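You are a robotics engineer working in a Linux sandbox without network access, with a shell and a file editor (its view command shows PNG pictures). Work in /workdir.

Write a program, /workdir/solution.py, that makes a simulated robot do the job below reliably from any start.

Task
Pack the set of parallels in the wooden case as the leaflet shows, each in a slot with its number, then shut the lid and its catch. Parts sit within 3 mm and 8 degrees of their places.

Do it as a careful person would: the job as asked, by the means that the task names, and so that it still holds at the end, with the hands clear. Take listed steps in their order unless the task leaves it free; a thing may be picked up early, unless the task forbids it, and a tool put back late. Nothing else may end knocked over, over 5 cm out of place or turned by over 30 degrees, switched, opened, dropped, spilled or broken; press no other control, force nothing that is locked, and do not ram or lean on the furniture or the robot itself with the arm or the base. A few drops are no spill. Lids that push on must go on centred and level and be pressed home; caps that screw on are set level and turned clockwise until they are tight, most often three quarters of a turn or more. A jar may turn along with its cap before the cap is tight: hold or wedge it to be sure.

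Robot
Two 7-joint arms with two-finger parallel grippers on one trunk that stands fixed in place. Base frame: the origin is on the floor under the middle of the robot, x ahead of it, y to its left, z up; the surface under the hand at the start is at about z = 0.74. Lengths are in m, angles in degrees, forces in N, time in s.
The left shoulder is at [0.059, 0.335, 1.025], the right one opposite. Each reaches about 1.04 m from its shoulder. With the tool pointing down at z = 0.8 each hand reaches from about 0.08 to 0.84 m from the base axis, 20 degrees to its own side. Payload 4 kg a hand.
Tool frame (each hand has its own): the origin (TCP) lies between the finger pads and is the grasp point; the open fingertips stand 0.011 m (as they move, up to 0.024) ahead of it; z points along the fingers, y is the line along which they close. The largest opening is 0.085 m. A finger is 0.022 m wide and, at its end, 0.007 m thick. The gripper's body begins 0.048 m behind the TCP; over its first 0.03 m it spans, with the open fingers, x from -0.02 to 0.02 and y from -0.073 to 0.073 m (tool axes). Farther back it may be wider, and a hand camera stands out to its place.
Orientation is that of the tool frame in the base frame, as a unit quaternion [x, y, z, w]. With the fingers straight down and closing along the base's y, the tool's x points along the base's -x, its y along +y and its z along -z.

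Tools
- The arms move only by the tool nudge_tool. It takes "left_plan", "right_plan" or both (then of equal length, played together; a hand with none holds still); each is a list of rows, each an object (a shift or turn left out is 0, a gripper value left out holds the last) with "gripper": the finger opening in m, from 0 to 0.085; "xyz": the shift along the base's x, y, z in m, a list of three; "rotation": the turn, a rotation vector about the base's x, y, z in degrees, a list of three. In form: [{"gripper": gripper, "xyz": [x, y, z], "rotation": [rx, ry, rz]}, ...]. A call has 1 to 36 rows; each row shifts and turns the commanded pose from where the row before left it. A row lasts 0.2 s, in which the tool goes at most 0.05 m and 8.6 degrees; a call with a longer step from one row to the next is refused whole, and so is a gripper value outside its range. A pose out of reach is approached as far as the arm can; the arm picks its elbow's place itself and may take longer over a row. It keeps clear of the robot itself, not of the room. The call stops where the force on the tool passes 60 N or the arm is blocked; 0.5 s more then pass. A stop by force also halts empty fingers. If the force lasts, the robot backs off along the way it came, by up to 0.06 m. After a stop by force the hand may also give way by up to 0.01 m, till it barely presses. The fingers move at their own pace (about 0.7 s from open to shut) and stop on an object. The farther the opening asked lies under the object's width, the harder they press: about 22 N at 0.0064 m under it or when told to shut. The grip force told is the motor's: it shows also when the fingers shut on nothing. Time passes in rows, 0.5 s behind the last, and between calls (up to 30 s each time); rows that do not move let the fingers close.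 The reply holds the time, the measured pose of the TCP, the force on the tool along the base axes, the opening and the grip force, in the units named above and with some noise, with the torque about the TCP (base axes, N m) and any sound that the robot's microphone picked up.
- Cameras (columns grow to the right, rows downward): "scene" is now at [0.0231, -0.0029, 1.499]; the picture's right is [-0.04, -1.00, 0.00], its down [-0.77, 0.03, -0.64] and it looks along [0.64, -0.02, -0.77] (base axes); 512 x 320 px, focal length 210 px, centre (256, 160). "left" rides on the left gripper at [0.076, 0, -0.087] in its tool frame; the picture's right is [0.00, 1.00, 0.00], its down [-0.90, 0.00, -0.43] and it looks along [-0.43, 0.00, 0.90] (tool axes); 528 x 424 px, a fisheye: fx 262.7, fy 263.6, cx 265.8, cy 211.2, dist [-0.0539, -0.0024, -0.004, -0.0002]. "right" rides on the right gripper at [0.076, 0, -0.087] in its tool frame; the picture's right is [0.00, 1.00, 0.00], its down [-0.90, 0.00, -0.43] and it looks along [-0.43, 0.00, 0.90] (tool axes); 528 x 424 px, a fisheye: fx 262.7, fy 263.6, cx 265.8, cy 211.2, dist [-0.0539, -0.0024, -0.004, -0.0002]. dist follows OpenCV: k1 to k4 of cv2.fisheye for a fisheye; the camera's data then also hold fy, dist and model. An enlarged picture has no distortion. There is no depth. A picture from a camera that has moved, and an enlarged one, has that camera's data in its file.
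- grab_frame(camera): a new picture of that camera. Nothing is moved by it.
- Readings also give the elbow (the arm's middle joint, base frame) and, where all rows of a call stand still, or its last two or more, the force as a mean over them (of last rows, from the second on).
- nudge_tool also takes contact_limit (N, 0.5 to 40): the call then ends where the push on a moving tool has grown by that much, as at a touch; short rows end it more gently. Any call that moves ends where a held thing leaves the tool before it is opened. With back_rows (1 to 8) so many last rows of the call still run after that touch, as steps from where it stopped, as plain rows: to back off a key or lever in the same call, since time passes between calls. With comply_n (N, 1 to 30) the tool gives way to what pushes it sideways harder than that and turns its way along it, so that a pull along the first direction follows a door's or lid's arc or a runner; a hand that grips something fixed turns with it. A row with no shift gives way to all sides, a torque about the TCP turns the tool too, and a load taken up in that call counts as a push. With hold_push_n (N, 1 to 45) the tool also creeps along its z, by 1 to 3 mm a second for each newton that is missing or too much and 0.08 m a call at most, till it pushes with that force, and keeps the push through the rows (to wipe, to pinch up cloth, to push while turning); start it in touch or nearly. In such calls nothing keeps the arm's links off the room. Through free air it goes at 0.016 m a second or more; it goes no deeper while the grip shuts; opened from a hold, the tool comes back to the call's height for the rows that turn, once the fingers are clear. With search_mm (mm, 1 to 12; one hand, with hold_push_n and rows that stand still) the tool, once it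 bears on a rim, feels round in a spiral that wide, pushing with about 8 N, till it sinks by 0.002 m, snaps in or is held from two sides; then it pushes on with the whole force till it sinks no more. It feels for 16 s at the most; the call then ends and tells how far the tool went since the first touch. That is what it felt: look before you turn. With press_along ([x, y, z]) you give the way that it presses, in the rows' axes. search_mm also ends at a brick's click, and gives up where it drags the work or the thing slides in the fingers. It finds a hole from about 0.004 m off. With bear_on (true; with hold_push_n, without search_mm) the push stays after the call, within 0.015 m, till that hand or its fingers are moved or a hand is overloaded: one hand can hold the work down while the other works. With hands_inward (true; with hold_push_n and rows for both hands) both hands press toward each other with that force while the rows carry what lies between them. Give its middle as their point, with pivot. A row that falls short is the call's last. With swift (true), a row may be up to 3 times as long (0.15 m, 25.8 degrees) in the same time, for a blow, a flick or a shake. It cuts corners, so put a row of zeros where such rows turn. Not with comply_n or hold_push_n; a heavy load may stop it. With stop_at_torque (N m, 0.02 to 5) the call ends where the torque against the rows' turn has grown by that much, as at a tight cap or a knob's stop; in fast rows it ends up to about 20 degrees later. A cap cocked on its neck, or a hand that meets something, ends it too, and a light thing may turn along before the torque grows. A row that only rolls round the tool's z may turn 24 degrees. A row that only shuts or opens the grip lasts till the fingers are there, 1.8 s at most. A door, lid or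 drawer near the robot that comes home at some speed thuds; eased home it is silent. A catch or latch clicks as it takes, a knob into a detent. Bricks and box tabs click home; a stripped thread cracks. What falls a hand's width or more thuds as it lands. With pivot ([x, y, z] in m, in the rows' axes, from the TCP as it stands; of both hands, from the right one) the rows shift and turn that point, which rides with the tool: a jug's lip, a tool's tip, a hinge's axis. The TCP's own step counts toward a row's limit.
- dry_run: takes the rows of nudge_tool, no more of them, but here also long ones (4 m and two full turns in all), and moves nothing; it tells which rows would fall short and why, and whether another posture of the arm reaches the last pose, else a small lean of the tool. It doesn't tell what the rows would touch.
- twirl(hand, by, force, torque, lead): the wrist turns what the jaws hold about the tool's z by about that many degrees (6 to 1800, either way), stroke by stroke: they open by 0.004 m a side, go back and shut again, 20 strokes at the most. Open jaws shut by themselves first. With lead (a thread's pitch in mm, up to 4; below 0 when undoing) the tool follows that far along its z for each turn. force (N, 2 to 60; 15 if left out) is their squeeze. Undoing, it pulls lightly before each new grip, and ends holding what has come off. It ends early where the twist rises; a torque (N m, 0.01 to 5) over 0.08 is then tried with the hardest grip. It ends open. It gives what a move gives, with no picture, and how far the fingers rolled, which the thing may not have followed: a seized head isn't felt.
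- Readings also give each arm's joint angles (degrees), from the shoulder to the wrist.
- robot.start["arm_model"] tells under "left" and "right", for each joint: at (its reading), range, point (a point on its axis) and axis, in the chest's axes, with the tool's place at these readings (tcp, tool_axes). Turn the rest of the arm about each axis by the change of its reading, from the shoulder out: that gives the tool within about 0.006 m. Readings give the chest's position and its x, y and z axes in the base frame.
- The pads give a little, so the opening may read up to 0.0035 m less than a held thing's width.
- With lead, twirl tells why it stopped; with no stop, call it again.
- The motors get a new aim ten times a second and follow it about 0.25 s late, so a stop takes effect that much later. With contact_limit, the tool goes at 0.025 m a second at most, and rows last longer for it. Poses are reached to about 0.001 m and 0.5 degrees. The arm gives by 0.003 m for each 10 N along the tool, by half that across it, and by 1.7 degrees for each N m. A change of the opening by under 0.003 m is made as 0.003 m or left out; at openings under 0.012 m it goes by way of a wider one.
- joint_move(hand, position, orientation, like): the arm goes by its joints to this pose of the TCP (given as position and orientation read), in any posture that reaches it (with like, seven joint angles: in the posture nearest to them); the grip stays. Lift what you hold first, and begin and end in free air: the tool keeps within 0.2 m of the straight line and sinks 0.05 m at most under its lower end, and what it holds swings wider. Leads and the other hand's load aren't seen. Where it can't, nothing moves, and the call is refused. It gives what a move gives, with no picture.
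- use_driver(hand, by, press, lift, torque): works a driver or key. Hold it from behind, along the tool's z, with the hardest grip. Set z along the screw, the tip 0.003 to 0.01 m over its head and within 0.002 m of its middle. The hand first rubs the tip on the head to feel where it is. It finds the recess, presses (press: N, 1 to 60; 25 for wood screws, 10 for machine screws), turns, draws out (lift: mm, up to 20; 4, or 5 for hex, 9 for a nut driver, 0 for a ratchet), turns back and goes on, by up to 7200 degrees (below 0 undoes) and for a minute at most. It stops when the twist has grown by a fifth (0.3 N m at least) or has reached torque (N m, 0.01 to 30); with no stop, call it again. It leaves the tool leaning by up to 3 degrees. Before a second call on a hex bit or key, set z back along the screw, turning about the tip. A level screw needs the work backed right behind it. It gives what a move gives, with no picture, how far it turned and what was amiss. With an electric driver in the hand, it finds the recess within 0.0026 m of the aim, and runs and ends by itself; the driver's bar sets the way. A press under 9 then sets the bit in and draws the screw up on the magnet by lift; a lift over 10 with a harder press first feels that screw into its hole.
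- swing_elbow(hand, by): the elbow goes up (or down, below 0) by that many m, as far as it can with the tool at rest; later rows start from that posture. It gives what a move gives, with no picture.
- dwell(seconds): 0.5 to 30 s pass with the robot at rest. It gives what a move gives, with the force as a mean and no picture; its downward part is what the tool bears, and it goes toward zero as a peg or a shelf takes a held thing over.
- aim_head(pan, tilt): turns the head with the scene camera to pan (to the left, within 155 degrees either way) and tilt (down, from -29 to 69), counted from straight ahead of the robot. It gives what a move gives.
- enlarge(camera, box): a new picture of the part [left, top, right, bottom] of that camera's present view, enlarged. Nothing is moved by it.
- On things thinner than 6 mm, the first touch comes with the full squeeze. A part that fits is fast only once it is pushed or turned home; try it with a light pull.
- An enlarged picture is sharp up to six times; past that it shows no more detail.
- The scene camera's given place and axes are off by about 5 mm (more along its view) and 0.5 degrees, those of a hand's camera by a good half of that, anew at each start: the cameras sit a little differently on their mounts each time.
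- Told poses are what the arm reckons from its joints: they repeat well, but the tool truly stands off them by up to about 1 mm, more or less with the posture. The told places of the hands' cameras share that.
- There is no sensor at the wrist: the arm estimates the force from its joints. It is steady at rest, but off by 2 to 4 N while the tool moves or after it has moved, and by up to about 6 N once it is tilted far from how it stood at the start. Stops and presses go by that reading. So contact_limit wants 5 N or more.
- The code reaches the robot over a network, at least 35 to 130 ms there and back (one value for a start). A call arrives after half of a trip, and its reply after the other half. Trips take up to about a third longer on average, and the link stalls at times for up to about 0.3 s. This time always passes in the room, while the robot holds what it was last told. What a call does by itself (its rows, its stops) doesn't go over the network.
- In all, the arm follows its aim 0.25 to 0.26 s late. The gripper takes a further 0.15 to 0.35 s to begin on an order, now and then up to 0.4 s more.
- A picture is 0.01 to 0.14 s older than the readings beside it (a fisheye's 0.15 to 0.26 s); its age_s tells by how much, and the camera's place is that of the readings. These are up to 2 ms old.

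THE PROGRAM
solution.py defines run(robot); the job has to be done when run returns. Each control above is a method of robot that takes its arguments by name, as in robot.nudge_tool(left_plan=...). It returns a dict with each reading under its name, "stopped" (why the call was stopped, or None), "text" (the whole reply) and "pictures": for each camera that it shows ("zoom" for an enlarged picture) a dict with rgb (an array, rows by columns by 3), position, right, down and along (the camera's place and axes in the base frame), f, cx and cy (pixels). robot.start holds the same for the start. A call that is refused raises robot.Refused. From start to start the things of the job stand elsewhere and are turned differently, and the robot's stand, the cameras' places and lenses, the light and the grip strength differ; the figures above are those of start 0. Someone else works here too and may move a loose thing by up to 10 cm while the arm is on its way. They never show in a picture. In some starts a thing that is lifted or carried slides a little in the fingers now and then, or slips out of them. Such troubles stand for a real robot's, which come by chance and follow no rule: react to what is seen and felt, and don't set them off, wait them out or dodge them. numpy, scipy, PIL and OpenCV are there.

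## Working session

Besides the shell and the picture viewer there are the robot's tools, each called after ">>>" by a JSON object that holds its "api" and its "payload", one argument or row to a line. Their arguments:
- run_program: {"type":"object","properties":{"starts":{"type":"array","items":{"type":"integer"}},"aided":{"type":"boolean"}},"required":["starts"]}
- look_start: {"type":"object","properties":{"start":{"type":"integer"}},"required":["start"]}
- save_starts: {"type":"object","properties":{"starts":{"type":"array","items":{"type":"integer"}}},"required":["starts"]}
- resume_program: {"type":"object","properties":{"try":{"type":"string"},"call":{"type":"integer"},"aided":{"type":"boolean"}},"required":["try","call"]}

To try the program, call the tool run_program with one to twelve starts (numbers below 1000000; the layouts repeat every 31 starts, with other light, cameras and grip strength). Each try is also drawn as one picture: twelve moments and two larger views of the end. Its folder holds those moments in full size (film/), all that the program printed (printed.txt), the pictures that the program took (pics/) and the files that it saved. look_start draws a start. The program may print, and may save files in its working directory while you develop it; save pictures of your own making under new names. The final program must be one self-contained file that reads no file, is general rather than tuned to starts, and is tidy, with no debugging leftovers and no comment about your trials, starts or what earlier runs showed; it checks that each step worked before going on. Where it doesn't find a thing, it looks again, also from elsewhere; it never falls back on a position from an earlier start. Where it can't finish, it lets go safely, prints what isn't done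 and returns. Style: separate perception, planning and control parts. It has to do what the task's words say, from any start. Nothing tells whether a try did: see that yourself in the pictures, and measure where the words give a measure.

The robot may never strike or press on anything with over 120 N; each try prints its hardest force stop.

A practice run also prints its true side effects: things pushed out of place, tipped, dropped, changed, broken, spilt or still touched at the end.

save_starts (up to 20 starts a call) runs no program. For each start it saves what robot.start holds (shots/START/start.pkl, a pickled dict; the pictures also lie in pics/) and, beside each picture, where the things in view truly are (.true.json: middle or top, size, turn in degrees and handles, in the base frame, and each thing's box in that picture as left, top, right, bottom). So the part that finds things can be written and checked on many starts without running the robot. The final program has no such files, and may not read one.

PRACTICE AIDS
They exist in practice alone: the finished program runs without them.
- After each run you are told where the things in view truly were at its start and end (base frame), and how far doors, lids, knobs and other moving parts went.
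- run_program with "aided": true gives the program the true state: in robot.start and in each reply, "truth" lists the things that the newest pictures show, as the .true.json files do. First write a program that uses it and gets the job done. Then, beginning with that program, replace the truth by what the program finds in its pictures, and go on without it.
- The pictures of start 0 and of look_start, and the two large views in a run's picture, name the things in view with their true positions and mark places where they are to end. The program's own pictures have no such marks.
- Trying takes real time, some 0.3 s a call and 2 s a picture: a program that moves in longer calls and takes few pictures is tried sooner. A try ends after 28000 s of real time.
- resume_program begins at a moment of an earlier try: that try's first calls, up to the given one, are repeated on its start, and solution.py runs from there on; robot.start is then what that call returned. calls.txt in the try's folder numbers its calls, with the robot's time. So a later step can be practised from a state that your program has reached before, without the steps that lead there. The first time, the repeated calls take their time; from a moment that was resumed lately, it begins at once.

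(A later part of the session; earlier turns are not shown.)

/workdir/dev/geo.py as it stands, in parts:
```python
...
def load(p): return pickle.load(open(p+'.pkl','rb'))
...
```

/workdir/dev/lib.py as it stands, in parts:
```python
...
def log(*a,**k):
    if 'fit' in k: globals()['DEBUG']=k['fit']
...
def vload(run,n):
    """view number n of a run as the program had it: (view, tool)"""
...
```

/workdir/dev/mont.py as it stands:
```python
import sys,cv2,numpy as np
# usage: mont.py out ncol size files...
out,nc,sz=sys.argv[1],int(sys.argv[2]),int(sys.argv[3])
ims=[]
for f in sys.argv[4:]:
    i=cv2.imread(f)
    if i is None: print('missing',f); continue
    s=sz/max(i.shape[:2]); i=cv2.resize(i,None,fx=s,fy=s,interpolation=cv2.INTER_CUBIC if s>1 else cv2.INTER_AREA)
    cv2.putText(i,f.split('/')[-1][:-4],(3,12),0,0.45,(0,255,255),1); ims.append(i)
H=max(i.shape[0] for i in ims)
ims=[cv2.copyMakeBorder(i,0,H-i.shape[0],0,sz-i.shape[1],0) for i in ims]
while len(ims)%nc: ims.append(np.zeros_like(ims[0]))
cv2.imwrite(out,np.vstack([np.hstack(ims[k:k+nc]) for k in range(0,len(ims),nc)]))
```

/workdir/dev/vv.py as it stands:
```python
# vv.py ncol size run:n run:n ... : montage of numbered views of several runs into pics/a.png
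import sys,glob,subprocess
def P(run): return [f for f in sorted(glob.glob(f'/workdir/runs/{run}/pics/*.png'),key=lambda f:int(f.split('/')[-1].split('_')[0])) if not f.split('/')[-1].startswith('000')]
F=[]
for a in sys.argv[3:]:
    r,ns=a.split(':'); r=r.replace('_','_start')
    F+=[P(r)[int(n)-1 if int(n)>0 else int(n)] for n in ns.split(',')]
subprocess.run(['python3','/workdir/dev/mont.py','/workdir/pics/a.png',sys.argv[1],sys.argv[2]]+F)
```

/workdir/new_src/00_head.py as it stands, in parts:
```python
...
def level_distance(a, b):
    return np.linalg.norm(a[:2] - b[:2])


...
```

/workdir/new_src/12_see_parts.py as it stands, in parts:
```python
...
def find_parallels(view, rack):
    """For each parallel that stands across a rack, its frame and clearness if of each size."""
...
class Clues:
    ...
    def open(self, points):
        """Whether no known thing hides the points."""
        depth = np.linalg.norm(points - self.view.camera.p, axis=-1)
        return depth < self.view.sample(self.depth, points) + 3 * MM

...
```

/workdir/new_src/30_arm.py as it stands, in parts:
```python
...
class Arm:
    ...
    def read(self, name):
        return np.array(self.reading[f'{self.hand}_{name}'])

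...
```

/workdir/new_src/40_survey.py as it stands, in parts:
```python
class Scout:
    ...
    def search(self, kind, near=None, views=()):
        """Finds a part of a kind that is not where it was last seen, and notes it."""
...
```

```bash
cd /workdir && cat src/10_see.py | sed -n 1,215p; cat dev/racks.py dev/heights.py dev/lib.py
```

```text
# ======================================================================================
# Perception
# ======================================================================================
def hues(rgb):
    """How red and how blue colours are against their green."""
    rgb = np.log(np.asarray(rgb, np.float32) + 12)
    return rgb[..., [0, 2]] - rgb[..., 1:2]


def bench_tint(view):
    """The hue of the green bench top in a camera; all other hues are told from it.

    Of the hues that are common where the bench is, it is the least red and blue.
    """
    points = Patch(Frame.level(0.65, 0.0, TABLE_Z), (0.25, 0.45), 4 * MM).points
    rgb = view.colours(points)
    hue, ticks = hues(rgb[view.shows(points) & (rgb.max(axis=-1) > 45)]), np.arange(-0.9, 0.9, 0.02)
    counts = cv2.GaussianBlur(np.histogram2d(*hue.T, bins=ticks)[0], (0, 0), 1.5)
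    common = ticks[np.argwhere(counts > 0.15 * counts.max())] + 0.01
    tint = common[np.argmin(common @ [2, 1])]
    for _ in range(6):
        tint = np.median(hue[np.linalg.norm(hue - tint, axis=1) < 0.07], axis=0)
    return tint


class View:
    """One picture with its camera, which sits off its told place by the frame `mount`."""

    def __init__(self, picture, mount=None, tint=None, fingers=()):
        self.rgb = picture['rgb']
        axes = np.array([picture['right'], picture['down'], picture['along']]).T
        self.told = Frame(np.array(picture['position']), Rotation.from_matrix(axes).as_matrix())
        self.camera = self.told if mount is None else self.told @ mount
        self.focal = np.array([picture['f'], picture.get('fy', picture['f'])])
        self.centre = np.array([picture['cx'], picture['cy']]) - 0.5
        self.lens = picture['dist'] if picture.get('model') == 'fisheye' else None
        self.tint, self.fingers = tint, list(fingers)

    def pixels(self, seen):
        """The pixels of points given in the camera's frame."""
        if self.lens is None:
            return self.centre + self.focal * seen[..., :2] / np.maximum(seen[..., 2:], 1e-4)
        off = np.linalg.norm(seen[..., :2], axis=-1, keepdims=True) + 1e-9
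        angle = np.minimum(np.arctan2(off, seen[..., 2:]), 1.4)
        bent = angle * np.polyval(np.r_[self.lens[::-1], 1.0], angle ** 2)
        return self.centre + self.focal * bent * seen[..., :2] / off

    def project(self, points):
        return self.pixels(self.camera.local(points))

    def at_height(self, points, z):
        """Where the sight lines to the points pass at a height."""
        sight = points - self.camera.p
        return self.camera.p + sight * (z - self.camera.p[2]) / sight[..., 2:]

    def shows(self, points, screens=(), border=2):
        """Whether points lie in the picture, hidden neither by the fingers nor by the screens."""
        pixels, size = self.project(points), np.array(self.rgb.shape[1::-1])
        shown = np.all((pixels > border) & (pixels < size - 1 - border), axis=-1)
        for box in self.fingers + list(screens):
            shown &= ~box.hides(self.camera.p, points)
        return shown

    def sample(self, image, points):
        """An image of this view at a two-dimensional array of points; zero outside it."""
        return cv2.remap(image, self.project(points).astype(np.float32), None, cv2.INTER_LINEAR)

    def colours(self, points):
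        return self.sample(self.rgb.astype(np.float32), points)

    @cached_property
    def colour_names(self):
        """The name of each pixel's colour; 'glare' is a warm one too bright to tell how red it is."""
        rgb = cv2.GaussianBlur(self.rgb.astype(np.float32), (0, 0), 1.0)
        misses = np.linalg.norm(hues(rgb)[:, :, None] - self.tint - list(HUES.values()), axis=-1)
        names = np.array(list(HUES))[misses.argmin(axis=-1)]
        names[(names == 'wood') & (rgb[..., 0] > 245)] = 'glare'
        names[rgb.min(axis=-1) > 230] = 'steel'
        names[rgb.max(axis=-1) < 35] = 'black'
        return names

    def mask(self, colours):
        """An image that is 1 where the picture has one of the named colours."""
        return np.float32(np.isin(self.colour_names, colours))

    @cached_property
    def slopes(self):
        """The products xx, xy and yy of how the colours change along x and y of the picture."""
        rgb = cv2.GaussianBlur(np.log(self.rgb.astype(np.float32) + 25), (0, 0), 1.1)
        y, x = np.gradient(rgb, axis=(0, 1))
        return np.dstack([(a * b).mean(axis=-1) for a, b in ((x, x), (x, y), (y, y))])

    def edges(self, points, along):
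        """How clearly, from 0 to 1, an edge runs through the points in the given directions."""
        u, v = np.moveaxis(unit(self.project(points + MM * along) - self.project(points) + 1e-9), -1, 0)
        xx, xy, yy = np.moveaxis(self.sample(self.slopes, points), -1, 0)
        astray = np.clip(u * u * xx + 2 * u * v * xy + v * v * yy, 0, xx + yy)
        slope = np.maximum(np.sqrt(xx + yy - astray) - np.sqrt(astray), 0)
        return slope / (slope + 0.06)

    @cached_property
    def lines(self):
        """The long straight lines in an enlarged picture, each as the rays to its two ends."""
        finder, rgb = cv2.createLineSegmentDetector(cv2.LSD_REFINE_STD, 0.6), self.rgb.astype(np.float32)
        images = [90 * (brightness(rgb) - 2.7), 100 * (hues(cv2.blur(rgb, (3, 3)))[..., 0] + 1)]
        found = [finder.detect(np.clip(image, 0, 255).astype(np.uint8))[0] for image in images]
        ends = np.vstack([np.zeros((0, 1, 4))] + [f for f in found if f is not None]).reshape(-1, 2, 2)
        ends = ends[np.argsort(-np.linalg.norm(ends[:, 0] - ends[:, 1], axis=1))[:110]]
        return np.dstack([(ends - self.centre) / self.focal, np.ones(ends.shape[:2])]) @ self.camera.R.T


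class Patch:
    """A rectangle in a frame's xy plane, as a grid on which pictures are laid flat."""

    def __init__(self, frame, half, step):
        self.frame, self.step = frame, step
        self.count = np.round(np.array(half) / step).astype(int)
        x, y = np.meshgrid(*[np.arange(-n, n + 1) * step for n in self.count])
        self.xy = np.stack([x, y], axis=-1)
        self.points = frame(np.stack([x, y, 0 * x], axis=-1))

    def point(self, column, row):
        return self.frame(np.r_[(np.array([column, row]) - self.count) * self.step, 0.0])


def brightness(rgb):
    return np.log(rgb.mean(axis=-1) + 12.0).astype(np.float32)


def peak(scores):
    """The height of a score map's peak, and its column and row to a fraction of a cell."""
    row, column = np.unravel_index(np.argmax(scores), scores.shape)
    place = []
    for line, k in ((scores[row], column), (scores[:, column], row)):
        inner = 0 < k < len(line) - 1
        bend = 2 * line[k] - line[k - 1] - line[k + 1] if inner else 0.0
        place.append(k + (0.5 * (line[k + 1] - line[k - 1]) / bend if bend > 0 else 0.0))
    return scores[row, column], place


def spread(mask, cells):
    return cv2.dilate(mask.astype(np.uint8), np.ones((2 * cells + 1,) * 2, np.uint8)) > 0


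# ---- fitting outlines -----------------------------------------------------------------
# An outline is an array of [point, direction of the edge there], in a thing's own frame.
def trace(lines, count):
    """The outline along some straight lines, each given by its two ends."""
    start, end = np.array(lines, float).swapaxes(0, 1)
    along = unit(end - start)
    points = np.linspace(start + MM * along, end - MM * along, count, axis=1)
    return np.stack(np.broadcast_arrays(points, along[:, None]), axis=2).reshape(-1, 2, 3)


def sides(corners):
    return list(zip(corners, np.roll(corners, 1, axis=0)))


def rectangle(x, y):
    return np.array([[x, y, 0], [-x, y, 0], [-x, -y, 0], [x, -y, 0]])


def climb(score, size):
    """The best of a few numbers between -3 and 3, by differential evolution from zero."""
    random = np.random.default_rng(0)
    xs = np.clip(random.normal(0, 1.3, (1500, size)), -3, 3) * (random.random((1500, size)) < 0.6)
    scores = score(xs)
    for step in 0.4 * 0.78 ** np.arange(18):
        best = np.argsort(-scores)[:40]
        a, b, c = xs[random.choice(best, (3, 350))]
        young = np.where(random.random(a.shape) < 0.7, a, b) + random.random((350, 1)) ** 2 * (b - c)
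        young = np.clip(young + random.normal(0, step, a.shape) * (random.random(a.shape) < 0.5), -3, 3)
        xs, scores = np.vstack([xs[best], young]), np.r_[scores[best], score(young)]
    return xs[np.argmax(scores)]


def fit_outline(views, outlines, frame, freedom, screens=()):
    """The frame near the given one that lays the outlines on the pictures' edges.

    `freedom` says how far it is likely off: three shifts and three turns in its own axes.
    Also returned is how clearly each point of the outlines then shows.
    """
    outlines = [o[view.shows(frame(o[:, 0]), screens)] for view, o in zip(views, outlines)]
    if min(len(o) for o in outlines) < 8:
        return frame, np.zeros(1)

    def support(xs):
        origins = frame(xs[:, None, :3] * freedom[:3])
        axes = (frame.R @ turn(xs[:, 3:] * freedom[3:])).transpose(0, 2, 1)
        return np.hstack([view.edges(origins + o[:, 0] @ axes, o[:, 1] @ axes)
                          for view, o in zip(views, outlines)])

    x = climb(lambda xs: support(xs).mean(axis=1) - 0.015 * np.log1p(xs ** 2).sum(axis=1), 6)
    fitted = frame @ Frame(x[:3] * freedom[:3], turn(x[3:] * freedom[3:]))
    log(fit=(outlines, fitted, support(x[None])[0]))
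    return fitted, support(x[None])[0]


def leeway(x, y, z, roll, pitch, yaw):
    """A freedom for a fit, from millimetres and degrees."""
    return np.array([x * MM, y * MM, z * MM, roll * DEG, pitch * DEG, yaw * DEG])


# ---- the case -------------------------------------------------------------------------
def case_patterns(step, packed, eye):
    """The open case as an eye over it sees it: the shades of its insert, and where it is warm."""
    fine = Patch(Frame(np.zeros(3)), (CASE_HALF + 10 * MM) // step * step, step / 4)
    x, y = np.abs(fine.xy[..., 0]), fine.xy[..., 1]
    shade = np.ones(x.shape, np.float32)
    for slot_y in SLOT_Y.values():
        shade[(np.abs(x - SLOT_X) < 24 * MM) & (np.abs(y - slot_y + 8.3 * MM) < 2.8 * MM)] = 0.8
        shade[(np.abs(x - SLOT_X) < SLOT_LENGTH / 2) & (np.abs(y - slot_y) < SLOT_WIDTH / 2)] = 0
    shade[(x < POCKET_SIZE[0] / 2) & (np.abs(y - POCKET_Y) < POCKET_SIZE[1] / 2)] = 0
    shade[np.hypot(x, y - HOLE_Y) < HOLE_RADIUS] = 0
    warm = np.float32((x < CASE_HALF[0]) & (y > -CASE_HALF[1]) & (np.abs(fine.xy) > INSERT_HALF).any(axis=-1))
import glob,sys,ast,re
L=(26,18,38,22,34,46,30,42); R=(22,30,18,42,26,38,46,34); n=0
for f in sorted(glob.glob('/workdir/runs/0[3-9]*_start*/log.txt')):
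    for line in open(f):
        if ' RACK ' in line:
            parts=ast.literal_eval(line.split('RACK',1)[1].strip()); n+=1
            left=[int(k) for k,p in sorted((p for p in parts if p[1][1]>0),key=lambda p:p[1][0])]
            right=[int(k) for k,p in sorted((p for p in parts if p[1][1]<0),key=lambda p:p[1][0])]
            if tuple(left)!=L or tuple(right)!=R: print(f.split('/')[-2],int(f.split('/')[-2].split('start')[1])%31,left,right)
print(n)
exec(open('/workdir/dev/lib.py').read())
import re,os
def seat_views(run):
    for line in open(f'/workdir/runs/{run}/log.txt'):
        m=re.match(r'\s*[\d.]+ v(\d+)\s+seated \[(.*)\]',line)
        if m: yield int(m.group(1)),np.array(m.group(2).split(),float)
outline=trace(sides(rectangle(50*MM-0.15*MM,2*MM-0.15*MM)),12)
def scores(view,bench,part):
    seat=bench.case@part.kind.seat(part.seat); out=[]
    screens=bench.screens(without=part)
    for other in PARALLELS.values():
        d=other.height-part.kind.height
        top=seat.shifted(d*UP)
        f,s=fit_outline([view],[outline],top,leeway(0.5,1.8,0.2,0,0.05,0.2),screens)
        out.append((s.mean(),len(s),seat.local(f.p)[1]))
    return np.array(out)
if __name__=='__main__':
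  res=[]
  for run in sys.argv[2:]:
    for n,sc in seat_views(run):
        if len(sc)<4 : continue
        view,tool=vload(run,n); b=view.bench; part=b.parts[-1]
        if part.kind in (STONE,BOTTLE): continue
        case=refine_case(view,b.case,part.frame.p,b.screens())
        if case is None: continue
        b.place_case(case)
        s=scores(view,b,part); k=list(PARALLELS.values()).index(part.kind)
        res.append((run,n,k,sc,s))
  pickle.dump(res,open(sys.argv[1],'wb'))
import sys,json,glob,pickle,cv2,numpy as np
np.set_printoptions(precision=4,suppress=True,linewidth=200)
for f in sorted(glob.glob('/workdir/src/*.py')): exec(compile(open(f).read(),f,'exec'))
def pic(path):
    path=path[:-4] if path.endswith('.png') else path
    d=json.load(open(path+'.json')); d={k:(np.array(v) if isinstance(v,list) else v) for k,v in d.items()}
    d['rgb']=cv2.imread(path+'.png')[:,:,::-1].copy(); return d
def draw_box(im,view,box,col=(0,0,255),s=1):
    c=np.array(list(itertools.product(*[(-h,h) for h in box.half])))
    for i in range(8):
        for j in range(i):
            if (c[i]!=c[j]).sum()==1:
                u=(view.project(box.frame(np.linspace(c[i],c[j],12)))+0.5)*s-0.5
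                cv2.polylines(im,[(u*16).astype(np.int32)],False,col,1,cv2.LINE_AA,4)
def bgr(view,s=1): return cv2.resize(view.rgb[:,:,::-1].copy(),None,fx=s,fy=s,interpolation=cv2.INTER_CUBIC)
def log(*a,**k):
    if 'fit' in k: globals()['DEBUG']=k['fit']
def show(frame):
    return None if frame is None else np.r_[frame.p / MM, Rotation.from_matrix(frame.R).as_rotvec(degrees=True)].round(2).tolist()
def pngs(run): return [f for f in sorted(glob.glob(f'/workdir/runs/{run}/pics/*.png'),key=lambda f:int(f.split('/')[-1].split('_')[0])) if not f.split('/')[-1].startswith('000')]
def vload(run,n):
    """view number n of a run as the program had it: (view, tool)"""
    meta,hand,tool,mount,tint,*more=pickle.load(open(f'/workdir/runs/{run}/v{n:03d}.pkl','rb')); tool=Frame(*tool)
    axes=np.array([meta['right'],meta['down'],meta['along']]).T@CAMERA_AXES.T
    p={**meta,'rgb':cv2.imread(pngs(run)[n-1])[:,:,::-1].copy(),'position':tool.p+axes@CAMERA_PLACE}
    v=View(p,Frame(*mount),tint,finger_boxes(tool,more[0] if more else 0.085)); v.bench=v.load=None
    if more and more[1]:
        d=more[1]; racks=[Frame(*r) for r in d['racks']]
        v.bench=Bench(Box(Frame(d['top'][0]),d['top'][1]),racks,[Box(Frame(p,R),h) for p,R,h in d.get('leaflets',[])],Frame(*d['case']),[Part(KINDS[k],Frame(p,R),s) for k,p,R,s in d['parts']],d['lid'])
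    if more and more[2]: v.load=Part(KINDS[more[2][0]],Frame(*more[2][1:]))
    return v,tool
KINDS={k.name:k for k in (STONE,BOTTLE,*PARALLELS.values())}
def draw_fit(im,view,s=1,k=0):
    outlines,frame,sup=DEBUG; o=outlines[k]; sup=sup[sum(len(x) for x in outlines[:k]):]
    for p,v in zip(view.project(frame(o[:,0])),sup): cv2.circle(im,tuple((((p+.5)*s-.5)*16).astype(int)),24,(0,int(255*min(1,v*2)),int(255*max(0,1-v*2))),-1,cv2.LINE_AA,4)
def run_tint(run,hand):
    v=View(pic(f'/workdir/runs/{run}/pics/000_{hand}')); v.fingers=finger_boxes(v.told@Frame(CAMERA_PLACE,CAMERA_AXES).inverse(),0.085)
    return bench_tint(v)
def vload2(run,n):
    """like vload, with the tint worked out anew"""
    v,tool=vload(run,n); v.hand=pickle.load(open(f'/workdir/runs/{run}/v{n:03d}.pkl','rb'))[1]; v.tint=run_tint(run,v.hand); return v,tool
```

```bash
cd /workdir && cat src/60_close.py | sed -n 85,140p; cat dev/sim.py dev/log.py dev/build.sh; cat src/24_plan_case.py | sed -n 1,60p
```

```text
            arm.shift(-20 * MM * self.bench.case.R[:, 1])
            arm.shift(80 * MM * UP)
            if arm.clicks > clicks:
                return
            self.see_lid_shut()
        raise Trouble('the catch did not click')

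    def pack_tools(self):
        """Packs the oilstone and the oil bottle, and brings the case within reach."""
        if go_straight(self.reaches, self.bench, BOTTLE):
            with attempt():
                self.pack(BOTTLE)
        for _ in range(3):
            with attempt():
                self.pack(STONE)
                self.draw_case_near()
                return self.pack(BOTTLE)

    def pack_parallels(self):
        """Packs them from the tallest on; a part that can't be had waits till the others are gone."""
        for kind in [*PARALLELS.values(), *ALL_KINDS, *ALL_KINDS]:
            with attempt():
                self.pack(kind)
        left = [kind.name for kind in ALL_KINDS if self.bench.free_seats(kind)]
        if left:
            raise Trouble(f'there is an empty place for: {", ".join(left)}')

    def stand_clear(self):
        self.empty_hands()
        for arm in self.arms:
            self.rest(arm)


def run(robot):
    job = Job(robot)
    log(job=job)
    steps = [('finding the case and the parts', job.survey),
             ('packing the oilstone and the oil bottle', job.pack_tools),
             ('packing the parts', job.pack_parallels),
             ('shutting the lid', job.shut_lid),
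             ('shutting the catch', job.shut_catch)]
    try:
        while steps:
            steps[0][1]()
            steps.pop(0)
    except (Hopeless, Trouble, robot.Refused) as trouble:
        print(f'Stopped: {trouble}. Not done: {"; ".join(name for name, _ in steps)}.')
        log('STOPPED', trouble)
    try:
        if job.bench is not None:
            job.stand_clear()
    except (Trouble, robot.Refused) as trouble:
        print(f'The hands are not at rest: {trouble}.')
# offline planning on the known layouts
exec(open('/workdir/dev/lib.py').read())
sys.path.insert(0,'/workdir/dev'); from layouts import layout
import time
REACHES=[Reach([0.059,0.335,1.025]),Reach([0.059,-0.335,1.025])]
def bench_of(s):
    cx,cy,yaw,x0,yl,_=layout(s)
    case=Frame.level(cx,cy,INSERT_Z,yaw*DEG)@Frame(np.array([0,0.003,0]))
    top=Box.spanning(Frame(np.zeros(3)),[x0-0.09,yl-0.70,0],[x0+0.51,yl+0.26,2])
    racks=[Frame.level(x0+0.112,y,TABLE_Z+0.015) for y in (yl,yl-0.54)]
    b=Bench(top,racks,[leaflet_box(0.345,Frame.level(x0+0.295,yl-0.085,TABLE_Z))],case)
    for y,order in ((yl,(26,18,38,22,34,46,30,42)),(yl-0.54,(22,30,18,42,26,38,46,34))):
        for k,size in enumerate(order): b.parts.append(Part(PARALLELS[size],Frame.level(x0+0.032*k,y,RACK_FLOOR_Z+size*MM,np.pi/2)))
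    return b

import pickle, time
np.set_printoptions(precision=4, suppress=True, linewidth=200, legacy='1.25')
LOG = {'file': open('log.txt', 'w', buffering=1), 'n': -2, 'time': 0.0}


def show(frame):
    if frame is None: return None
    return np.r_[frame.p / MM, Rotation.from_matrix(frame.R).as_rotvec(degrees=True)].round(1).tolist()


def log(*words, picture=None, arm=None, reply=None, plan=None, job=None, **_):
    if job is not None: LOG['job'] = job
    if plan is not None and LOG.get('plans'): words = ('plan', plan)
    if reply is not None:
        LOG['time'] = reply['time_s']
        heard = [l for l in reply['text'].split('\n') if 'heard' in l]
        stop = reply['stopped'] and 'changed by as much' not in reply['stopped']
        if stop or heard or 'out of reach' in reply['text']:
            words = ('!!', arm.hand, reply['stopped'], heard, 'out of reach' in reply['text'] and 'OUT OF REACH', arm.read('joint angles'))
    if picture is not None:
        LOG['n'] += 1
        meta = {k: v for k, v in picture.items() if k != 'rgb'}
        job = LOG.get('job'); b = job and job.bench
        state = b and dict(case=(b.case.p, b.case.R), top=(b.top.frame.p, b.top.half), racks=[(r.p, r.R) for r in b.racks], lid=b.lid, leaflets=[(l.frame.p, l.frame.R, l.half) for l in b.leaflets],
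                           parts=[(p.kind.name, p.frame.p, p.frame.R, p.seat) for p in b.parts])
        load = arm.load and (arm.load.kind.name, arm.load.frame.p, arm.load.frame.R)
        if LOG['n'] > 0:
            pickle.dump((meta, arm.hand, (arm.tool.p, arm.tool.R), (arm.mount.p, arm.mount.R), arm.tint, arm.opening, state, load), open(f'v{LOG["n"]:03d}.pkl', 'wb'))
    if words:
        print(f'{LOG["time"]:6.1f} v{LOG["n"]:03d}', *words, file=LOG['file'])
#!/bin/bash
# build.sh [extra files...]: joins src/*.py (+ extras) into solution.py
cd /workdir; cat src/*.py "$@" > solution.py; python3 -m py_compile solution.py && wc -l solution.py
python3 dev/names.py
# ---- the lid, the catch and the place of the case -------------------------------------
HASP_GAP = HASP_WIDTH + 16 * MM     # how far the fingers open around the hasp


def pinch_on_hasp(case, side, lid, lean):
    """The tool with its pads on the hasp's edges, and its wrist leaning toward the hinge."""
    axes = case.R @ turn([-lean, 0.0, 0.0]) @ turn(side * np.pi / 2 * UP) @ FINGERS_DOWN
    point = hasp_frame(case, lid, min(HASP_OPEN + (LID_OPEN - lid) / 2, HASP_STOP))([0.0, -28 * MM, 0.0])
    return Frame(point - (tip_reach(HASP_WIDTH) - 9 * MM) * axes[:, 2], axes)


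def path_cost(reach, tools, opening, boxes_along):
    """A cost for a path of tool frames; infinite where it is out of reach or not clear."""
    poses = np.array([reach.pose(tool) for tool in tools])
    slack, balls = reach.slack(poses).min(), hand_balls(opening)
    if slack < 0:
        return np.inf
    room = min(reach.clearance(pose, balls, boxes)[0] for pose, boxes in zip(poses, boxes_along))
    return np.exp(-slack / 0.4) + np.exp(-room / (4 * MM)) if room > 0 else np.inf


def plan_lid(reaches, bench):
    """An arm and the tool frames by which it lowers the lid by its hasp; or None.

    The lid turns farther than a hand can turn with it, so the hasp pivots between the pads.
    """
    fixed, plans = bench.boxes(lid=False), []
    angles = np.r_[np.linspace(LID_OPEN, 8 * DEG, 25), np.linspace(7, -1, 26) * DEG]
    for reach, side, first, last in itertools.product(
            reaches, (-1, 1), np.arange(-50, 71, 10) * DEG, np.arange(-50, 21, 10) * DEG):
        if last <= first:
            states = np.c_[angles, last + (first - last) * angles / LID_OPEN]
            some = states[[0, 5, 10, 15, 20, 25, 47]]
            cost = path_cost(reach, [pinch_on_hasp(bench.case, side, *state) for state in some], HASP_GAP,
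                             (fixed + lid_boxes(bench.case, angle)[:-1] for angle, _ in some))
            plans.append((cost + 0.2 * (first ** 2 + last ** 2) + 0.1 * (last - first), reach, side, states))
    cost, reach, side, states = min(plans, key=lambda plan: plan[0])
    tools = [pinch_on_hasp(bench.case, side, *state) for state in states]
    log(plan=('lid', round(cost, 2), reach.shoulder[1], [round(np.arctan2(-t.R[:, 2] @ bench.case.R[:, 1], -t.R[2, 2]) / DEG) for t in tools[::50]]))
    return None if np.isinf(cost) else (reach, tools)


def finger_on_hasp(case, axes, hasp):
    """The shut fingers with an edge of their tips on the outside of the hasp."""
    edge = hasp_frame(case, 0.0, hasp)([0.0, -24 * MM, 2 * MM])
    inward = axes[:, 0] * np.sign(axes[:, 0] @ case.R[:, 1])
    return Frame(edge - FINGER_WIDTH / 2 * inward - tip_reach(0.0) * axes[:, 2], axes)


def plan_catch(reaches, bench):
    """An arm and the tool frames by which it folds the hasp down and presses it home; or None."""
    boxes, plans = bench.boxes(lid=False) + lid_boxes(bench.case, 0.0)[:-1], []
    for reach, side, tilt, lean in itertools.product(
            reaches, (-1, 1), np.arange(-40, 41, 10) * DEG, np.array([4, 8, 20]) * DEG):
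        swing = turn([lean, 0.0, 0.0]) @ turn([0.0, tilt, 0.0]) @ turn(side * np.pi / 2 * UP)
        axes = bench.case.R @ swing @ FINGERS_DOWN
        tools = [finger_on_hasp(bench.case, axes, hasp * DEG) for hasp in range(110, -11, -10)]
        cost = path_cost(reach, tools[:-1:11] + tools[6:7], 0.0, itertools.repeat(boxes))
        plans.append((cost + tilt ** 2 + lean, reach, tools))
    cost, reach, tools = min(plans, key=lambda plan: plan[0])
```

```bash
cd /workdir && export OMP_NUM_THREADS=1 && grep -n "RACK\|CAL" runs/042_start321/log.txt | cut -c1-600; cat > /tmp/r1.py <<'E'
exec(open('/workdir/dev/lib.py').read())
import re
run=sys.argv[1]
n=int(re.search(r'v(\d+) RACK',open(f'runs/{run}/log.txt').read()).group(1))
for k in (n-1,n):
    v,tool=vload(run,k); b=v.bench
    rack=min(b.racks,key=lambda r:level_distance(r.p,v.camera.p))
    print(k,v.camera.p,rack.p)
    for fits in sorted(find_parallels(v,rack),key=lambda f:f[3][0].p[0]):
        print(np.array([c for _,c in fits]).round(2), SIZES[np.argmax([c for _,c in fits])], fits[3][0].p)
E
python3 /tmp/r1.py 042_start321; python3 dev/vv.py 2 800 042_321:8,9
```

```text
2:  33.5 v005 CAL left [ 3.4123 -1.445   0.2737] [0.1623 0.1951 0.0669] [0.6161 0.0307 0.768 ] 170.47834851314428
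3:  51.3 v007 CAL right [ 1.0599 -0.8743  5.6512] [ 0.0715 -0.0894 -0.0438] [0.6161 0.0313 0.768 ] 170.520769059079
4:  70.1 v009 RACK [('30', [519.0, -195.0]), ('42', [582.0, -195.0]), ('26', [614.0, -195.0]), ('18', [550.0, -195.0]), ('38', [646.0, -195.0]), ('22', [487.0, -195.0]), ('34', [682.0, -197.0]), ('46', [704.0, -197.0]), ('30', [678.0, 345.0]), ('34', [614.0, 345.0]), ('46', [646.0, 345.0]), ('26', [487.0, 345.0]), ('22', [582.0, 345.0]), ('42', [710.0, 346.0]), ('38', [550.0, 345.0]), ('18', [518.0, 345.0])]
8 [ 0.6009 -0.1926  1.0089] [ 0.599  -0.1929  0.755 ]
[0.52 0.54 0.54 0.55 0.55 0.64 0.72 0.67] 22 [ 0.4927 -0.1974  0.781 ]
[0.55 0.56 0.58 0.65 0.74 0.7  0.58 0.58] 30 [ 0.5201 -0.1953  0.781 ]
[0.53 0.53 0.56 0.57 0.57 0.57 0.67 0.75] 18 [ 0.5541 -0.198   0.781 ]
[0.66 0.77 0.73 0.61 0.61 0.61 0.61 0.57] 42 [ 0.5818 -0.1933  0.781 ]
[0.59 0.59 0.6  0.61 0.69 0.8  0.78 0.62] 26 [ 0.6137 -0.1962  0.781 ]
[0.59 0.65 0.76 0.73 0.59 0.59 0.57 0.57] 38 [ 0.6469 -0.1945  0.781 ]
[0.4  0.46 0.53 0.58 0.58 0.58 0.58 0.58] 22 [ 0.6822 -0.1971  0.781 ]
[0.52 0.49 0.39 0.36 0.37 0.44 0.51 0.55] 18 [ 0.7101 -0.2028  0.781 ]
9 [0.595  0.3481 1.0135] [0.5968 0.3496 0.755 ]
[0.47 0.48 0.49 0.49 0.57 0.64 0.57 0.5 ] 26 [0.4903 0.3465 0.781 ]
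[0.46 0.47 0.49 0.49 0.5  0.49 0.61 0.67] 18 [0.5233 0.3416 0.781 ]
[0.48 0.56 0.64 0.56 0.5  0.5  0.5  0.5 ] 38 [0.5497 0.3447 0.781 ]
[0.51 0.53 0.52 0.53 0.53 0.62 0.69 0.62] 22 [0.583  0.3426 0.781 ]
[0.51 0.5  0.59 0.67 0.59 0.53 0.53 0.53] 34 [0.6142 0.3449 0.781 ]
[0.64 0.54 0.49 0.49 0.49 0.49 0.49 0.49] 46 [0.6489 0.3477 0.781 ]
[0.49 0.5  0.51 0.59 0.66 0.55 0.52 0.52] 30 [0.6768 0.3456 0.781 ]
[0.58 0.65 0.55 0.5  0.5  0.5  0.5  0.5 ] 42 [0.7141 0.3437 0.781 ]
```

View /workdir/pics/a.png

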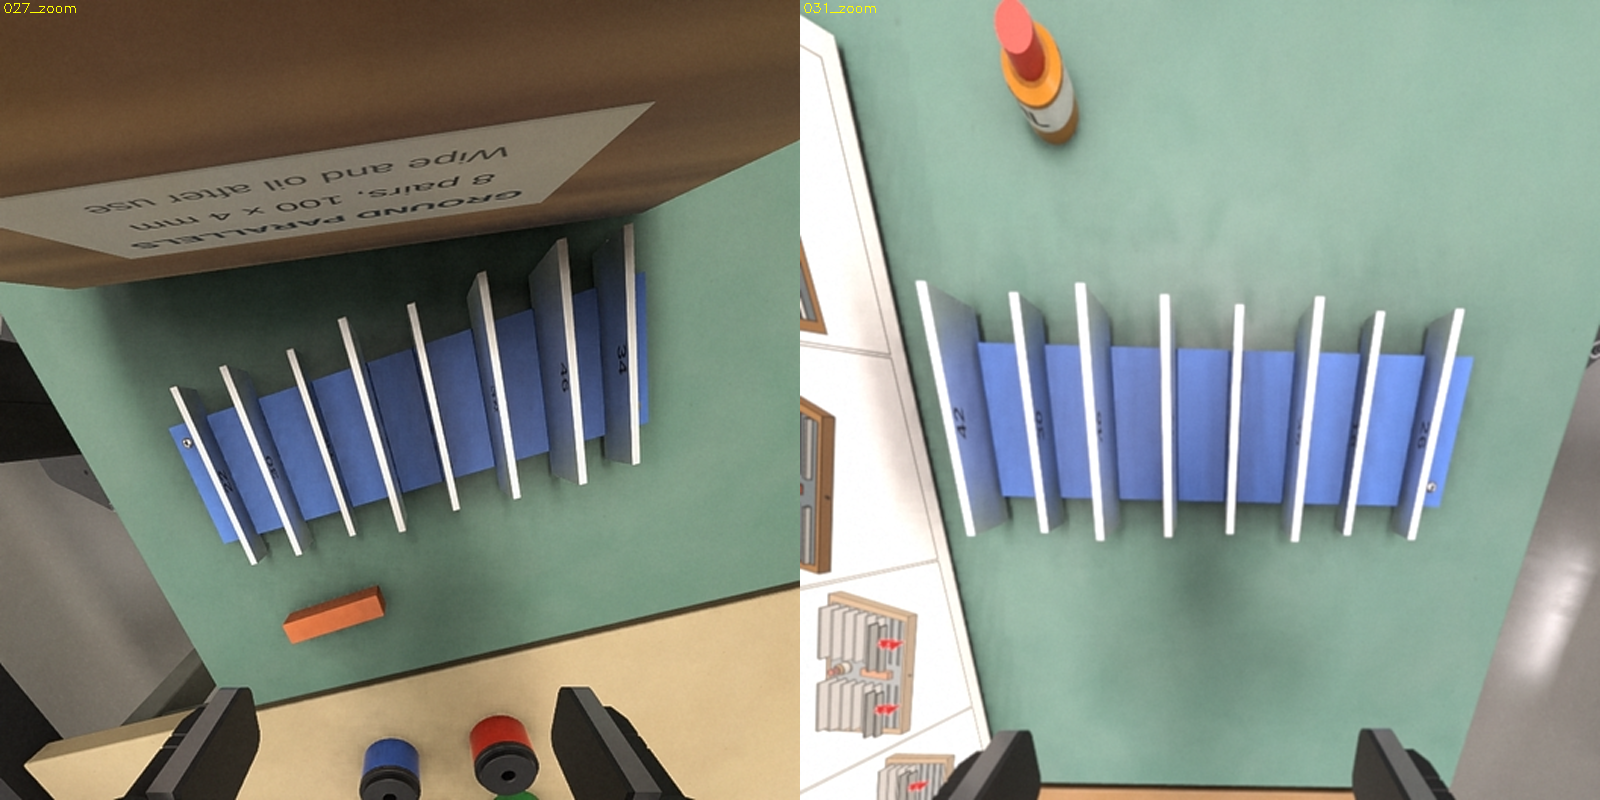

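```bash
cd /workdir && export OMP_NUM_THREADS=1 && ls -la /tmp/*.pkl | tail; grep "TAKE 46\|TAKE 34\|seat \[" runs/042_start321/log.txt | cut -c1-200 | head -30; cat > /tmp/h2.py <<'E'
import pickle,glob,sys,numpy as np
np.set_printoptions(precision=2,suppress=True,linewidth=200)
res=[r for f in sys.argv[1:] for r in pickle.load(open(f,'rb'))]
print(len(res))
up=[r for r in res if r[3].argmax()==0 and r[3][0]>0.38]
m=[(r[4][r[2],0]-r[4][r[2]+1:,0].max(),r[0],r[1],r[2],r[4][:,0],r[3][0]) for r in up if r[2]<7]
m.sort(key=lambda x:x[0])
for x in m[:14]: print(round(x[0],2),*x[1:])
d=np.array([r[4][r[2],0]-r[4][r[2]-1,0] for r in up if r[2]>0]); print(np.percentile(d,[1,5,10,25,50]))
E
python3 /tmp/h2.py $(ls /tmp/h*.pkl /tmp/heights*.pkl 2>/dev/null | sort -u)
```

```text
-rw-r--r-- 1 agent agent  7437 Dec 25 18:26 /tmp/bench_019_start5_95.pkl
-rw-r--r-- 1 agent agent  6407 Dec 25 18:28 /tmp/bench_019_start7_44.pkl
-rw-r--r-- 1 agent agent  6608 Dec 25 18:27 /tmp/bench_019_start7_49.pkl
-rw-r--r-- 1 agent agent  6608 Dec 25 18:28 /tmp/bench_019_start7_54.pkl
-rw-r--r-- 1 agent agent 60474 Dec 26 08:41 /tmp/h1.pkl
-rw-r--r-- 1 agent agent 59532 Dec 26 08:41 /tmp/h2.pkl
-rw-r--r-- 1 agent agent 14436 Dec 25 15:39 /tmp/t10_0.pkl
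-rw-r--r-- 1 agent agent 12526 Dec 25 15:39 /tmp/t10_1.pkl
-rw-r--r-- 1 agent agent 18974 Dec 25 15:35 /tmp/t7_0.pkl
-rw-r--r-- 1 agent agent 16945 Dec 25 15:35 /tmp/t7_1.pkl
 212.8 v029   seat [1.1, -0.4, -0.3, -0.3, -0.0, -0.0] [-1.2  1.5 11.7]
 334.0 v042   seat [-0.8, -0.7, 0.4, -0.0, 0.1, -0.1] [-0.4  0.7  2.4]
 377.8 v049 TAKE 46 mm parallel right [0.4, -0.0, -0.0, 0.0, 0.0, 0.0] 0.58 cost 2.17 grip [0.0, 0.0, 11.9]
 423.6 v054 TAKE 46 mm parallel right [-0.2, -0.5, 0.1, -0.0, -0.1, -0.1] 0.58 cost 1.18 grip [0.0, 0.0, 11.9]
 451.6 v056   seat [1.6, -0.1, -8.4, -0.0, 0.5, 0.2] [-0.2  0.9 -0.5]
 497.8 v063 TAKE 46 mm parallel left [0.8, -2.7, -0.0, -0.0, 0.0, 0.3] 0.52 cost 0.97 grip [-4.2, 0.0, 3.6]
 515.1 v065   seat [1.6, -1.4, 2.9, 0.0, -0.1, -0.1] [ 1.4 -0.1  0.5]
 569.1 v072 TAKE 46 mm parallel left [0.2, -0.0, -0.1, -0.0, -0.0, -0.1] 0.56 cost 0.64 grip [-4.2, 0.0, 3.6]
 592.2 v074   seat [0.7, -0.2, 0.2, 0.0, -0.3, -0.1] [-2.1  3.4  8.5]
 883.2 v112 TAKE 46 mm parallel right [-0.0, -0.2, -0.1, -0.0, 0.0, -0.1] 0.65 cost 1.01 grip [-4.2, 0.0, 11.6]
 901.0 v114   seat [2.2, 0.3, -4.8, 0.2, -0.7, -0.1] [-0.2  1.4  5.5]
 943.5 v118   seat [0.7, -0.0, -0.3, -0.4, 0.1, 0.1] [ 0.6 -0.4 -0.1]
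 981.2 v122   seat [0.5, 0.0, -0.4, 0.0, -0.0, -0.1] [-4.8  1.5  9.4]
1014.2 v126   seat [0.6, -0.2, -0.2, -0.4, -0.1, 0.0] [-4.3  3.4 10.6]
1057.7 v130   seat [0.8, 0.1, -0.6, -0.3, -0.1, 0.1] [-1.4  1.1  0.3]
1071.4 v132 TAKE 34 mm parallel right [-0.5, -0.2, 0.0, -0.0, -0.0, -0.1] 0.7 cost 1.09 grip [0.0, 0.0, 3.9]
1098.2 v134   seat [0.5, 0.6, 10.1, 0.1, -0.1, -0.1] [-2.7  0.6  2.5]
1116.8 v137 TAKE 34 mm parallel left [2.2, 0.6, 0.0, 0.0, -0.0, -0.1] 0.51 cost 2.18 grip [0.0, 0.0, 11.9]
1133.6 v139   seat [0.1, -0.2, 9.0, 0.1, 0.1, 0.1] [0.4 0.  1.6]
1147.8 v142 TAKE 34 mm parallel left [0.5, 0.0, -0.1, -0.0, -0.0, 0.0] 0.56 cost 1.3 grip [-4.2, 0.0, 3.6]
1168.8 v144   seat [0.6, -0.7, 0.1, 0.1, -0.1, 0.1] [-6.8  4.2  9.4]
1199.5 v148   seat [-0.5, -0.1, 0.0, 0.0, -0.1, 0.1] [-0.7  0.5  9.7]
1243.0 v152   seat [1.0, -0.1, 0.0, 0.2, -0.1, -0.2] [-0.7  0.5  1.1]
1284.3 v156   seat [0.9, -0.2, -0.3, 0.2, -0.0, -0.3] [-6.7 -0.8 12.6]
1321.8 v160   seat [-0.6, 0.1, 0.2, -0.2, -0.3, 0.2] [ 0.   1.2 11.4]
1353.3 v164   seat [1.1, -0.2, -0.1, 0.2, -0.1, -0.2] [-5.5  2.6 12.7]
1400.3 v168   seat [0.6, 0.5, -0.8, 0.0, -0.1, -0.1] [-4.  -1.5 11.6]
1441.9 v172   seat [0.8, -0.0, -0.3, 0.2, -0.1, -0.0] [-3.1 -3.8 12.2]
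1479.2 v176   seat [1.0, 0.1, -0.4, 0.1, 0.1, -0.1] [-5.5  2.2 12.8]
391
0.01 042_start321 141 3 [0.71 0.54 0.53 0.52 0.51 0.48 0.44 0.39] 0.49
0.11 042_start321 115 0 [0.56 0.42 0.27 0.43 0.44 0.45 0.42 0.42] 0.41
0.12 042_start321 165 6 [0.44 0.3  0.17 0.3  0.42 0.46 0.65 0.53] 0.59
0.13 041_start305 50 1 [0.5  0.66 0.54 0.53 0.36 0.22 0.2  0.31] 0.6
0.13 041_start305 76 3 [0.46 0.47 0.51 0.68 0.55 0.55 0.37 0.21] 0.61
0.13 041_start305 105 6 [0.56 0.43 0.43 0.31 0.32 0.5  0.66 0.53] 0.58
0.13 042_start325 93 6 [0.35 0.36 0.27 0.35 0.45 0.51 0.7  0.57] 0.62
0.13 041_start305 92 5 [0.46 0.37 0.36 0.42 0.51 0.69 0.56 0.56] 0.62
0.13 041_start308 66 3 [0.49 0.49 0.54 0.72 0.58 0.58 0.39 0.22] 0.66
0.13 042_start319 81 6 [0.33 0.47 0.34 0.33 0.37 0.55 0.69 0.56] 0.63
0.13 041_start312 44 1 [0.65 0.69 0.55 0.5  0.37 0.22 0.22 0.32] 0.63
0.13 041_start305 41 1 [0.51 0.68 0.55 0.55 0.37 0.21 0.21 0.35] 0.61
0.13 041_start305 88 5 [0.49 0.35 0.47 0.37 0.52 0.72 0.59 0.58] 0.65
0.13 042_start321 123 1 [0.45 0.66 0.52 0.51 0.33 0.2  0.19 0.37] 0.6
[0.02 0.04 0.05 0.16 0.18]
```

```bash
cd /workdir && export OMP_NUM_THREADS=1 && cat > /tmp/s1.py <<'E'
import glob,re,numpy as np
v=[]
for f in sorted(glob.glob('/workdir/runs/0[34]*_start*/log.txt')):
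    for line in open(f):
        m=re.match(r'\s*[\d.]+ v(\d+)\s+seated \[(.*)\]',line)
        if m:
            s=np.array(m.group(2).split(),float)
            if s.argmax()==0 and s[0]>0.38: v.append((s[0],len(s),f.split('/')[-2],m.group(1),s))
for n in (2,4,6):
    w=sorted([x for x in v if x[1]==n],key=lambda x:x[0]); print(n,len(w),np.percentile([x[0] for x in w],[0.5,1,5,50]))
    for x in w[:10]: print('   ',*x)
E
python3 /tmp/s1.py; sed -n '/v049/,/v115/p' runs/042_start321/log.txt | grep "seated\|FOUND\|TROUBLE\|guess" | cut -c1-170 | head -50; python3 dev/vv.py 2 700 042_321:57,115
```

```text
2 88 [0.44   0.44   0.4535 0.5   ]
    0.44 2 041_start311 021 [0.44 0.32]
    0.44 2 041_start313 021 [0.44 0.38]
    0.45 2 031_start123 021 [0.45 0.33]
    0.45 2 037_start278 021 [0.45 0.32]
    0.45 2 041_start312 021 [0.45 0.35]
    0.46 2 032_start163 021 [0.46 0.33]
    0.46 2 032_start170 021 [0.46 0.35]
    0.46 2 032_start188 021 [0.46 0.33]
    0.46 2 037_start262 025 [0.46 0.32]
    0.46 2 037_start265 021 [0.46 0.32]
4 827 [0.51   0.5126 0.54   0.64  ]
    0.5 4 032_start163 029 [0.5  0.31 0.39 0.41]
    0.5 4 032_start163 031 [0.5  0.27 0.46 0.38]
    0.51 4 031_start106 038 [0.51 0.37 0.47 0.5 ]
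    0.51 4 031_start82 025 [0.51 0.41 0.47 0.48]
    0.51 4 032_start170 028 [0.51 0.17 0.35 0.45]
    0.51 4 037_start265 031 [0.51 0.31 0.38 0.5 ]
    0.51 4 041_start308 038 [0.51 0.22 0.34 0.44]
    0.51 4 041_start311 035 [0.51 0.32 0.38 0.46]
    0.51 4 042_start325 032 [0.51 0.17 0.41 0.34]
    0.52 4 031_start104 025 [0.52 0.4  0.45 0.49]
6 690 [0.55 0.59 0.61 0.66]
    0.41 6 042_start321 115 [0.41 0.33 0.29 0.16 0.34 0.39]
    0.49 6 042_start321 141 [0.49 0.47 0.47 0.19 0.48 0.19]
    0.54 6 041_start309 045 [0.54 0.33 0.29 0.06 0.39 0.49]
    0.55 6 031_start62 047 [0.55 0.31 0.29 0.17 0.29 0.5 ]
    0.55 6 031_start82 029 [0.55 0.37 0.34 0.15 0.33 0.53]
    0.59 6 033_start196 092 [0.59 0.26 0.4  0.13 0.39 0.09]
    0.59 6 037_start270 069 [0.59 0.27 0.43 0.07 0.47 0.1 ]
    0.59 6 037_start278 050 [0.59 0.3  0.36 0.13 0.26 0.51]
    0.59 6 041_start311 047 [0.59 0.27 0.48 0.18 0.47 0.18]
    0.6 6 031_start118 037 [0.6  0.39 0.44 0.16 0.34 0.54]
 384.7 v049 TROUBLE the 46 mm parallel did not come between the fingers
 397.4 v053   guess 34 mm parallel 0.56 0.48 [ 0.673 -0.195  0.776] [0.   0.25 0.97] 0.78 True
 397.4 v053   guess 34 mm parallel 0.56 0.48 [ 0.673 -0.195  0.776] [0.   0.27 0.96] 0.75 True
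 397.4 v053   guess 34 mm parallel 0.54 0.48 [ 0.673 -0.195  0.775] [-0.   -0.25  0.97] 0.8 True
 397.4 v053   guess 34 mm parallel 0.51 0.47 [ 0.672 -0.195  0.776] [-0.01  0.18  0.98] 0.78 True
 397.4 v053   guess 34 mm parallel 0.51 0.45 [ 0.672 -0.195  0.774] [ 0.04 -0.21  0.98] 0.79 True
 397.4 v053   guess 46 mm parallel 0.4 0.31 [ 0.721 -0.196  0.761] [-0.01 -0.43  0.9 ] 0.75 True
 397.4 v053   guess 46 mm parallel 0.4 0.31 [ 0.721 -0.196  0.761] [-0.01 -0.43  0.9 ] 0.75 True
 397.4 v053   guess 46 mm parallel 0.39 0.3 [ 0.721 -0.196  0.761] [0.   0.45 0.89] 0.73 True
 397.4 v053   guess 46 mm parallel 0.35 0.27 [ 0.721 -0.196  0.762] [-0.   -0.45  0.89] 0.62 True
 397.4 v053   guess 46 mm parallel 0.34 0.3 [ 0.721 -0.195  0.76 ] [ 0.   -0.45  0.89] 0.75 False
 397.4 v053   guess 46 mm parallel 0.21 0.11 [ 0.722 -0.196  0.767] [-0.01  0.41  0.91] 0.28 True
 397.4 v053   guess 46 mm parallel 0.2 0.2 [ 0.749 -0.022  0.771] [ 0.04 -0.1  -0.99] 0.05 True
 397.4 v053 FOUND 46 mm parallel near [ 0.7099 -0.195 ] 4 moved ['34']
 457.9 v057   seated [0.32 0.29 0.28 0.21 0.29 0.31]
 460.7 v058   seated [0.3  0.26 0.27 0.07 0.25 0.33]
 460.7 v058 TROUBLE the 46 mm parallel is not in its place
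 478.8 v062   guess 46 mm parallel 0.32 0.2 [ 0.532 -0.009  0.791] [ 0. -0. -1.] 0.25 True
 478.8 v062   guess 46 mm parallel 0.32 0.31 [ 0.531 -0.021  0.773] [-0.    0.45  0.89] 0.98 True
 478.8 v062   guess 46 mm parallel 0.32 0.32 [0.538 0.058 0.791] [-0. -0.  1.] 0.42 False
 478.8 v062   guess 46 mm parallel 0.31 0.32 [ 0.53  -0.021  0.774] [-0.    0.46  0.89] 0.97 True
 478.8 v062   guess 46 mm parallel 0.31 0.2 [ 0.529 -0.009  0.793] [-0.04  0.   -1.  ] 0.23 True
 478.8 v062   guess 46 mm parallel 0.26 0.29 [0.539 0.065 0.791] [ 0.02  0.31 -0.95] 0.37 True
 478.8 v062 FOUND 46 mm parallel near [ 0.5314 -0.0106] 4 moved []
 521.4 v066   seated [0.28 0.28 0.25 0.22 0.25 0.27]
 523.8 v067   seated [0.37 0.32 0.3  0.08 0.32 0.33]
 523.8 v067 TROUBLE the 46 mm parallel is not in its place
 548.9 v071   guess 46 mm parallel 0.44 0.31 [ 0.53  -0.02   0.773] [-0.    0.43  0.9 ] 0.98 True
 548.9 v071   guess 46 mm parallel 0.36 0.12 [ 0.532 -0.011  0.791] [0. 0. 1.] 0.32 False
 548.9 v071   guess 46 mm parallel 0.3 0.31 [ 0.53  -0.02   0.772] [ 0.   -0.43  0.9 ] 0.98 True
 548.9 v071   guess 46 mm parallel 0.29 -0.05 [0.538 0.056 0.791] [0. 0. 1.] 0.23 False
 548.9 v071   guess 46 mm parallel 0.25 0.31 [ 0.531 -0.02   0.773] [-0.02  0.42  0.91] 0.97 True
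 548.9 v071   guess 46 mm parallel 0.23 0.25 [0.54  0.067 0.792] [ 0.02  0.4  -0.92] 0.35 True
 548.9 v071 FOUND 46 mm parallel near [ 0.5311 -0.0112] 4 moved []
 598.6 v075   seated [0.62 0.33 0.32 0.32 0.35 0.2 ]
 635.5 v075 TROUBLE the 46 mm parallel had to be pushed
 648.7 v079   guess 46 mm parallel 0.31 0.08 [ 0.532 -0.012  0.794] [ 0.  0. -1.] 0.22 True
 648.7 v079   guess 46 mm parallel 0.3 0.21 [ 0.532 -0.012  0.794] [-0.04  0.05 -1.  ] 0.19 True
 648.7 v079   guess 46 mm parallel 0.3 0.31 [0.687 0.03  0.791] [ 0. -0. -1.] 0.27 True
 648.7 v079   guess 46 mm parallel 0.27 0.16 [ 0.534 -0.007  0.796] [-0.03 -0.31 -0.95] 0.35 True
 648.7 v079   guess 46 mm parallel 0.25 0.14 [ 0.531 -0.018  0.772] [ 0.01 -0.48  0.88] 0.51 True
 648.7 v079   guess 46 mm parallel 0.24 0.3 [0.684 0.011 0.793] [-0.03 -0.12 -0.99] 0.38 True
 648.7 v079 FOUND 46 mm parallel near [ 0.6466 -0.0402] 4 moved []
 675.6 v083   guess 46 mm parallel 0.38 0.15 [0.687 0.028 0.791] [ 0. -0.  1.] 0.02 True
 675.6 v083   guess 46 mm parallel 0.32 0.25 [0.687 0.029 0.791] [-0.  0. -1.] 0.04 False
 675.6 v083   guess 46 mm parallel 0.28 0.21 [0.687 0.028 0.793] [ 0.04 -0.06 -1.  ] 0.11 True
 675.6 v083   guess 46 mm parallel 0.25 0.14 [0.68  0.037 0.789] [-0.02 -0.29  0.96] 0.19 True
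 675.6 v083   guess 46 mm parallel 0.19 0.23 [0.692 0.048 0.791] [ 0.03 -0.1  -1.  ] 0.08 True
 675.6 v083   guess 46 mm parallel 0.15 0.19 [0.695 0.066 0.794] [ 0.02  0.27 -0.96] 0.14 True
 675.6 v083 FOUND 46 mm parallel near [0.687  0.0299] 4 moved []
```

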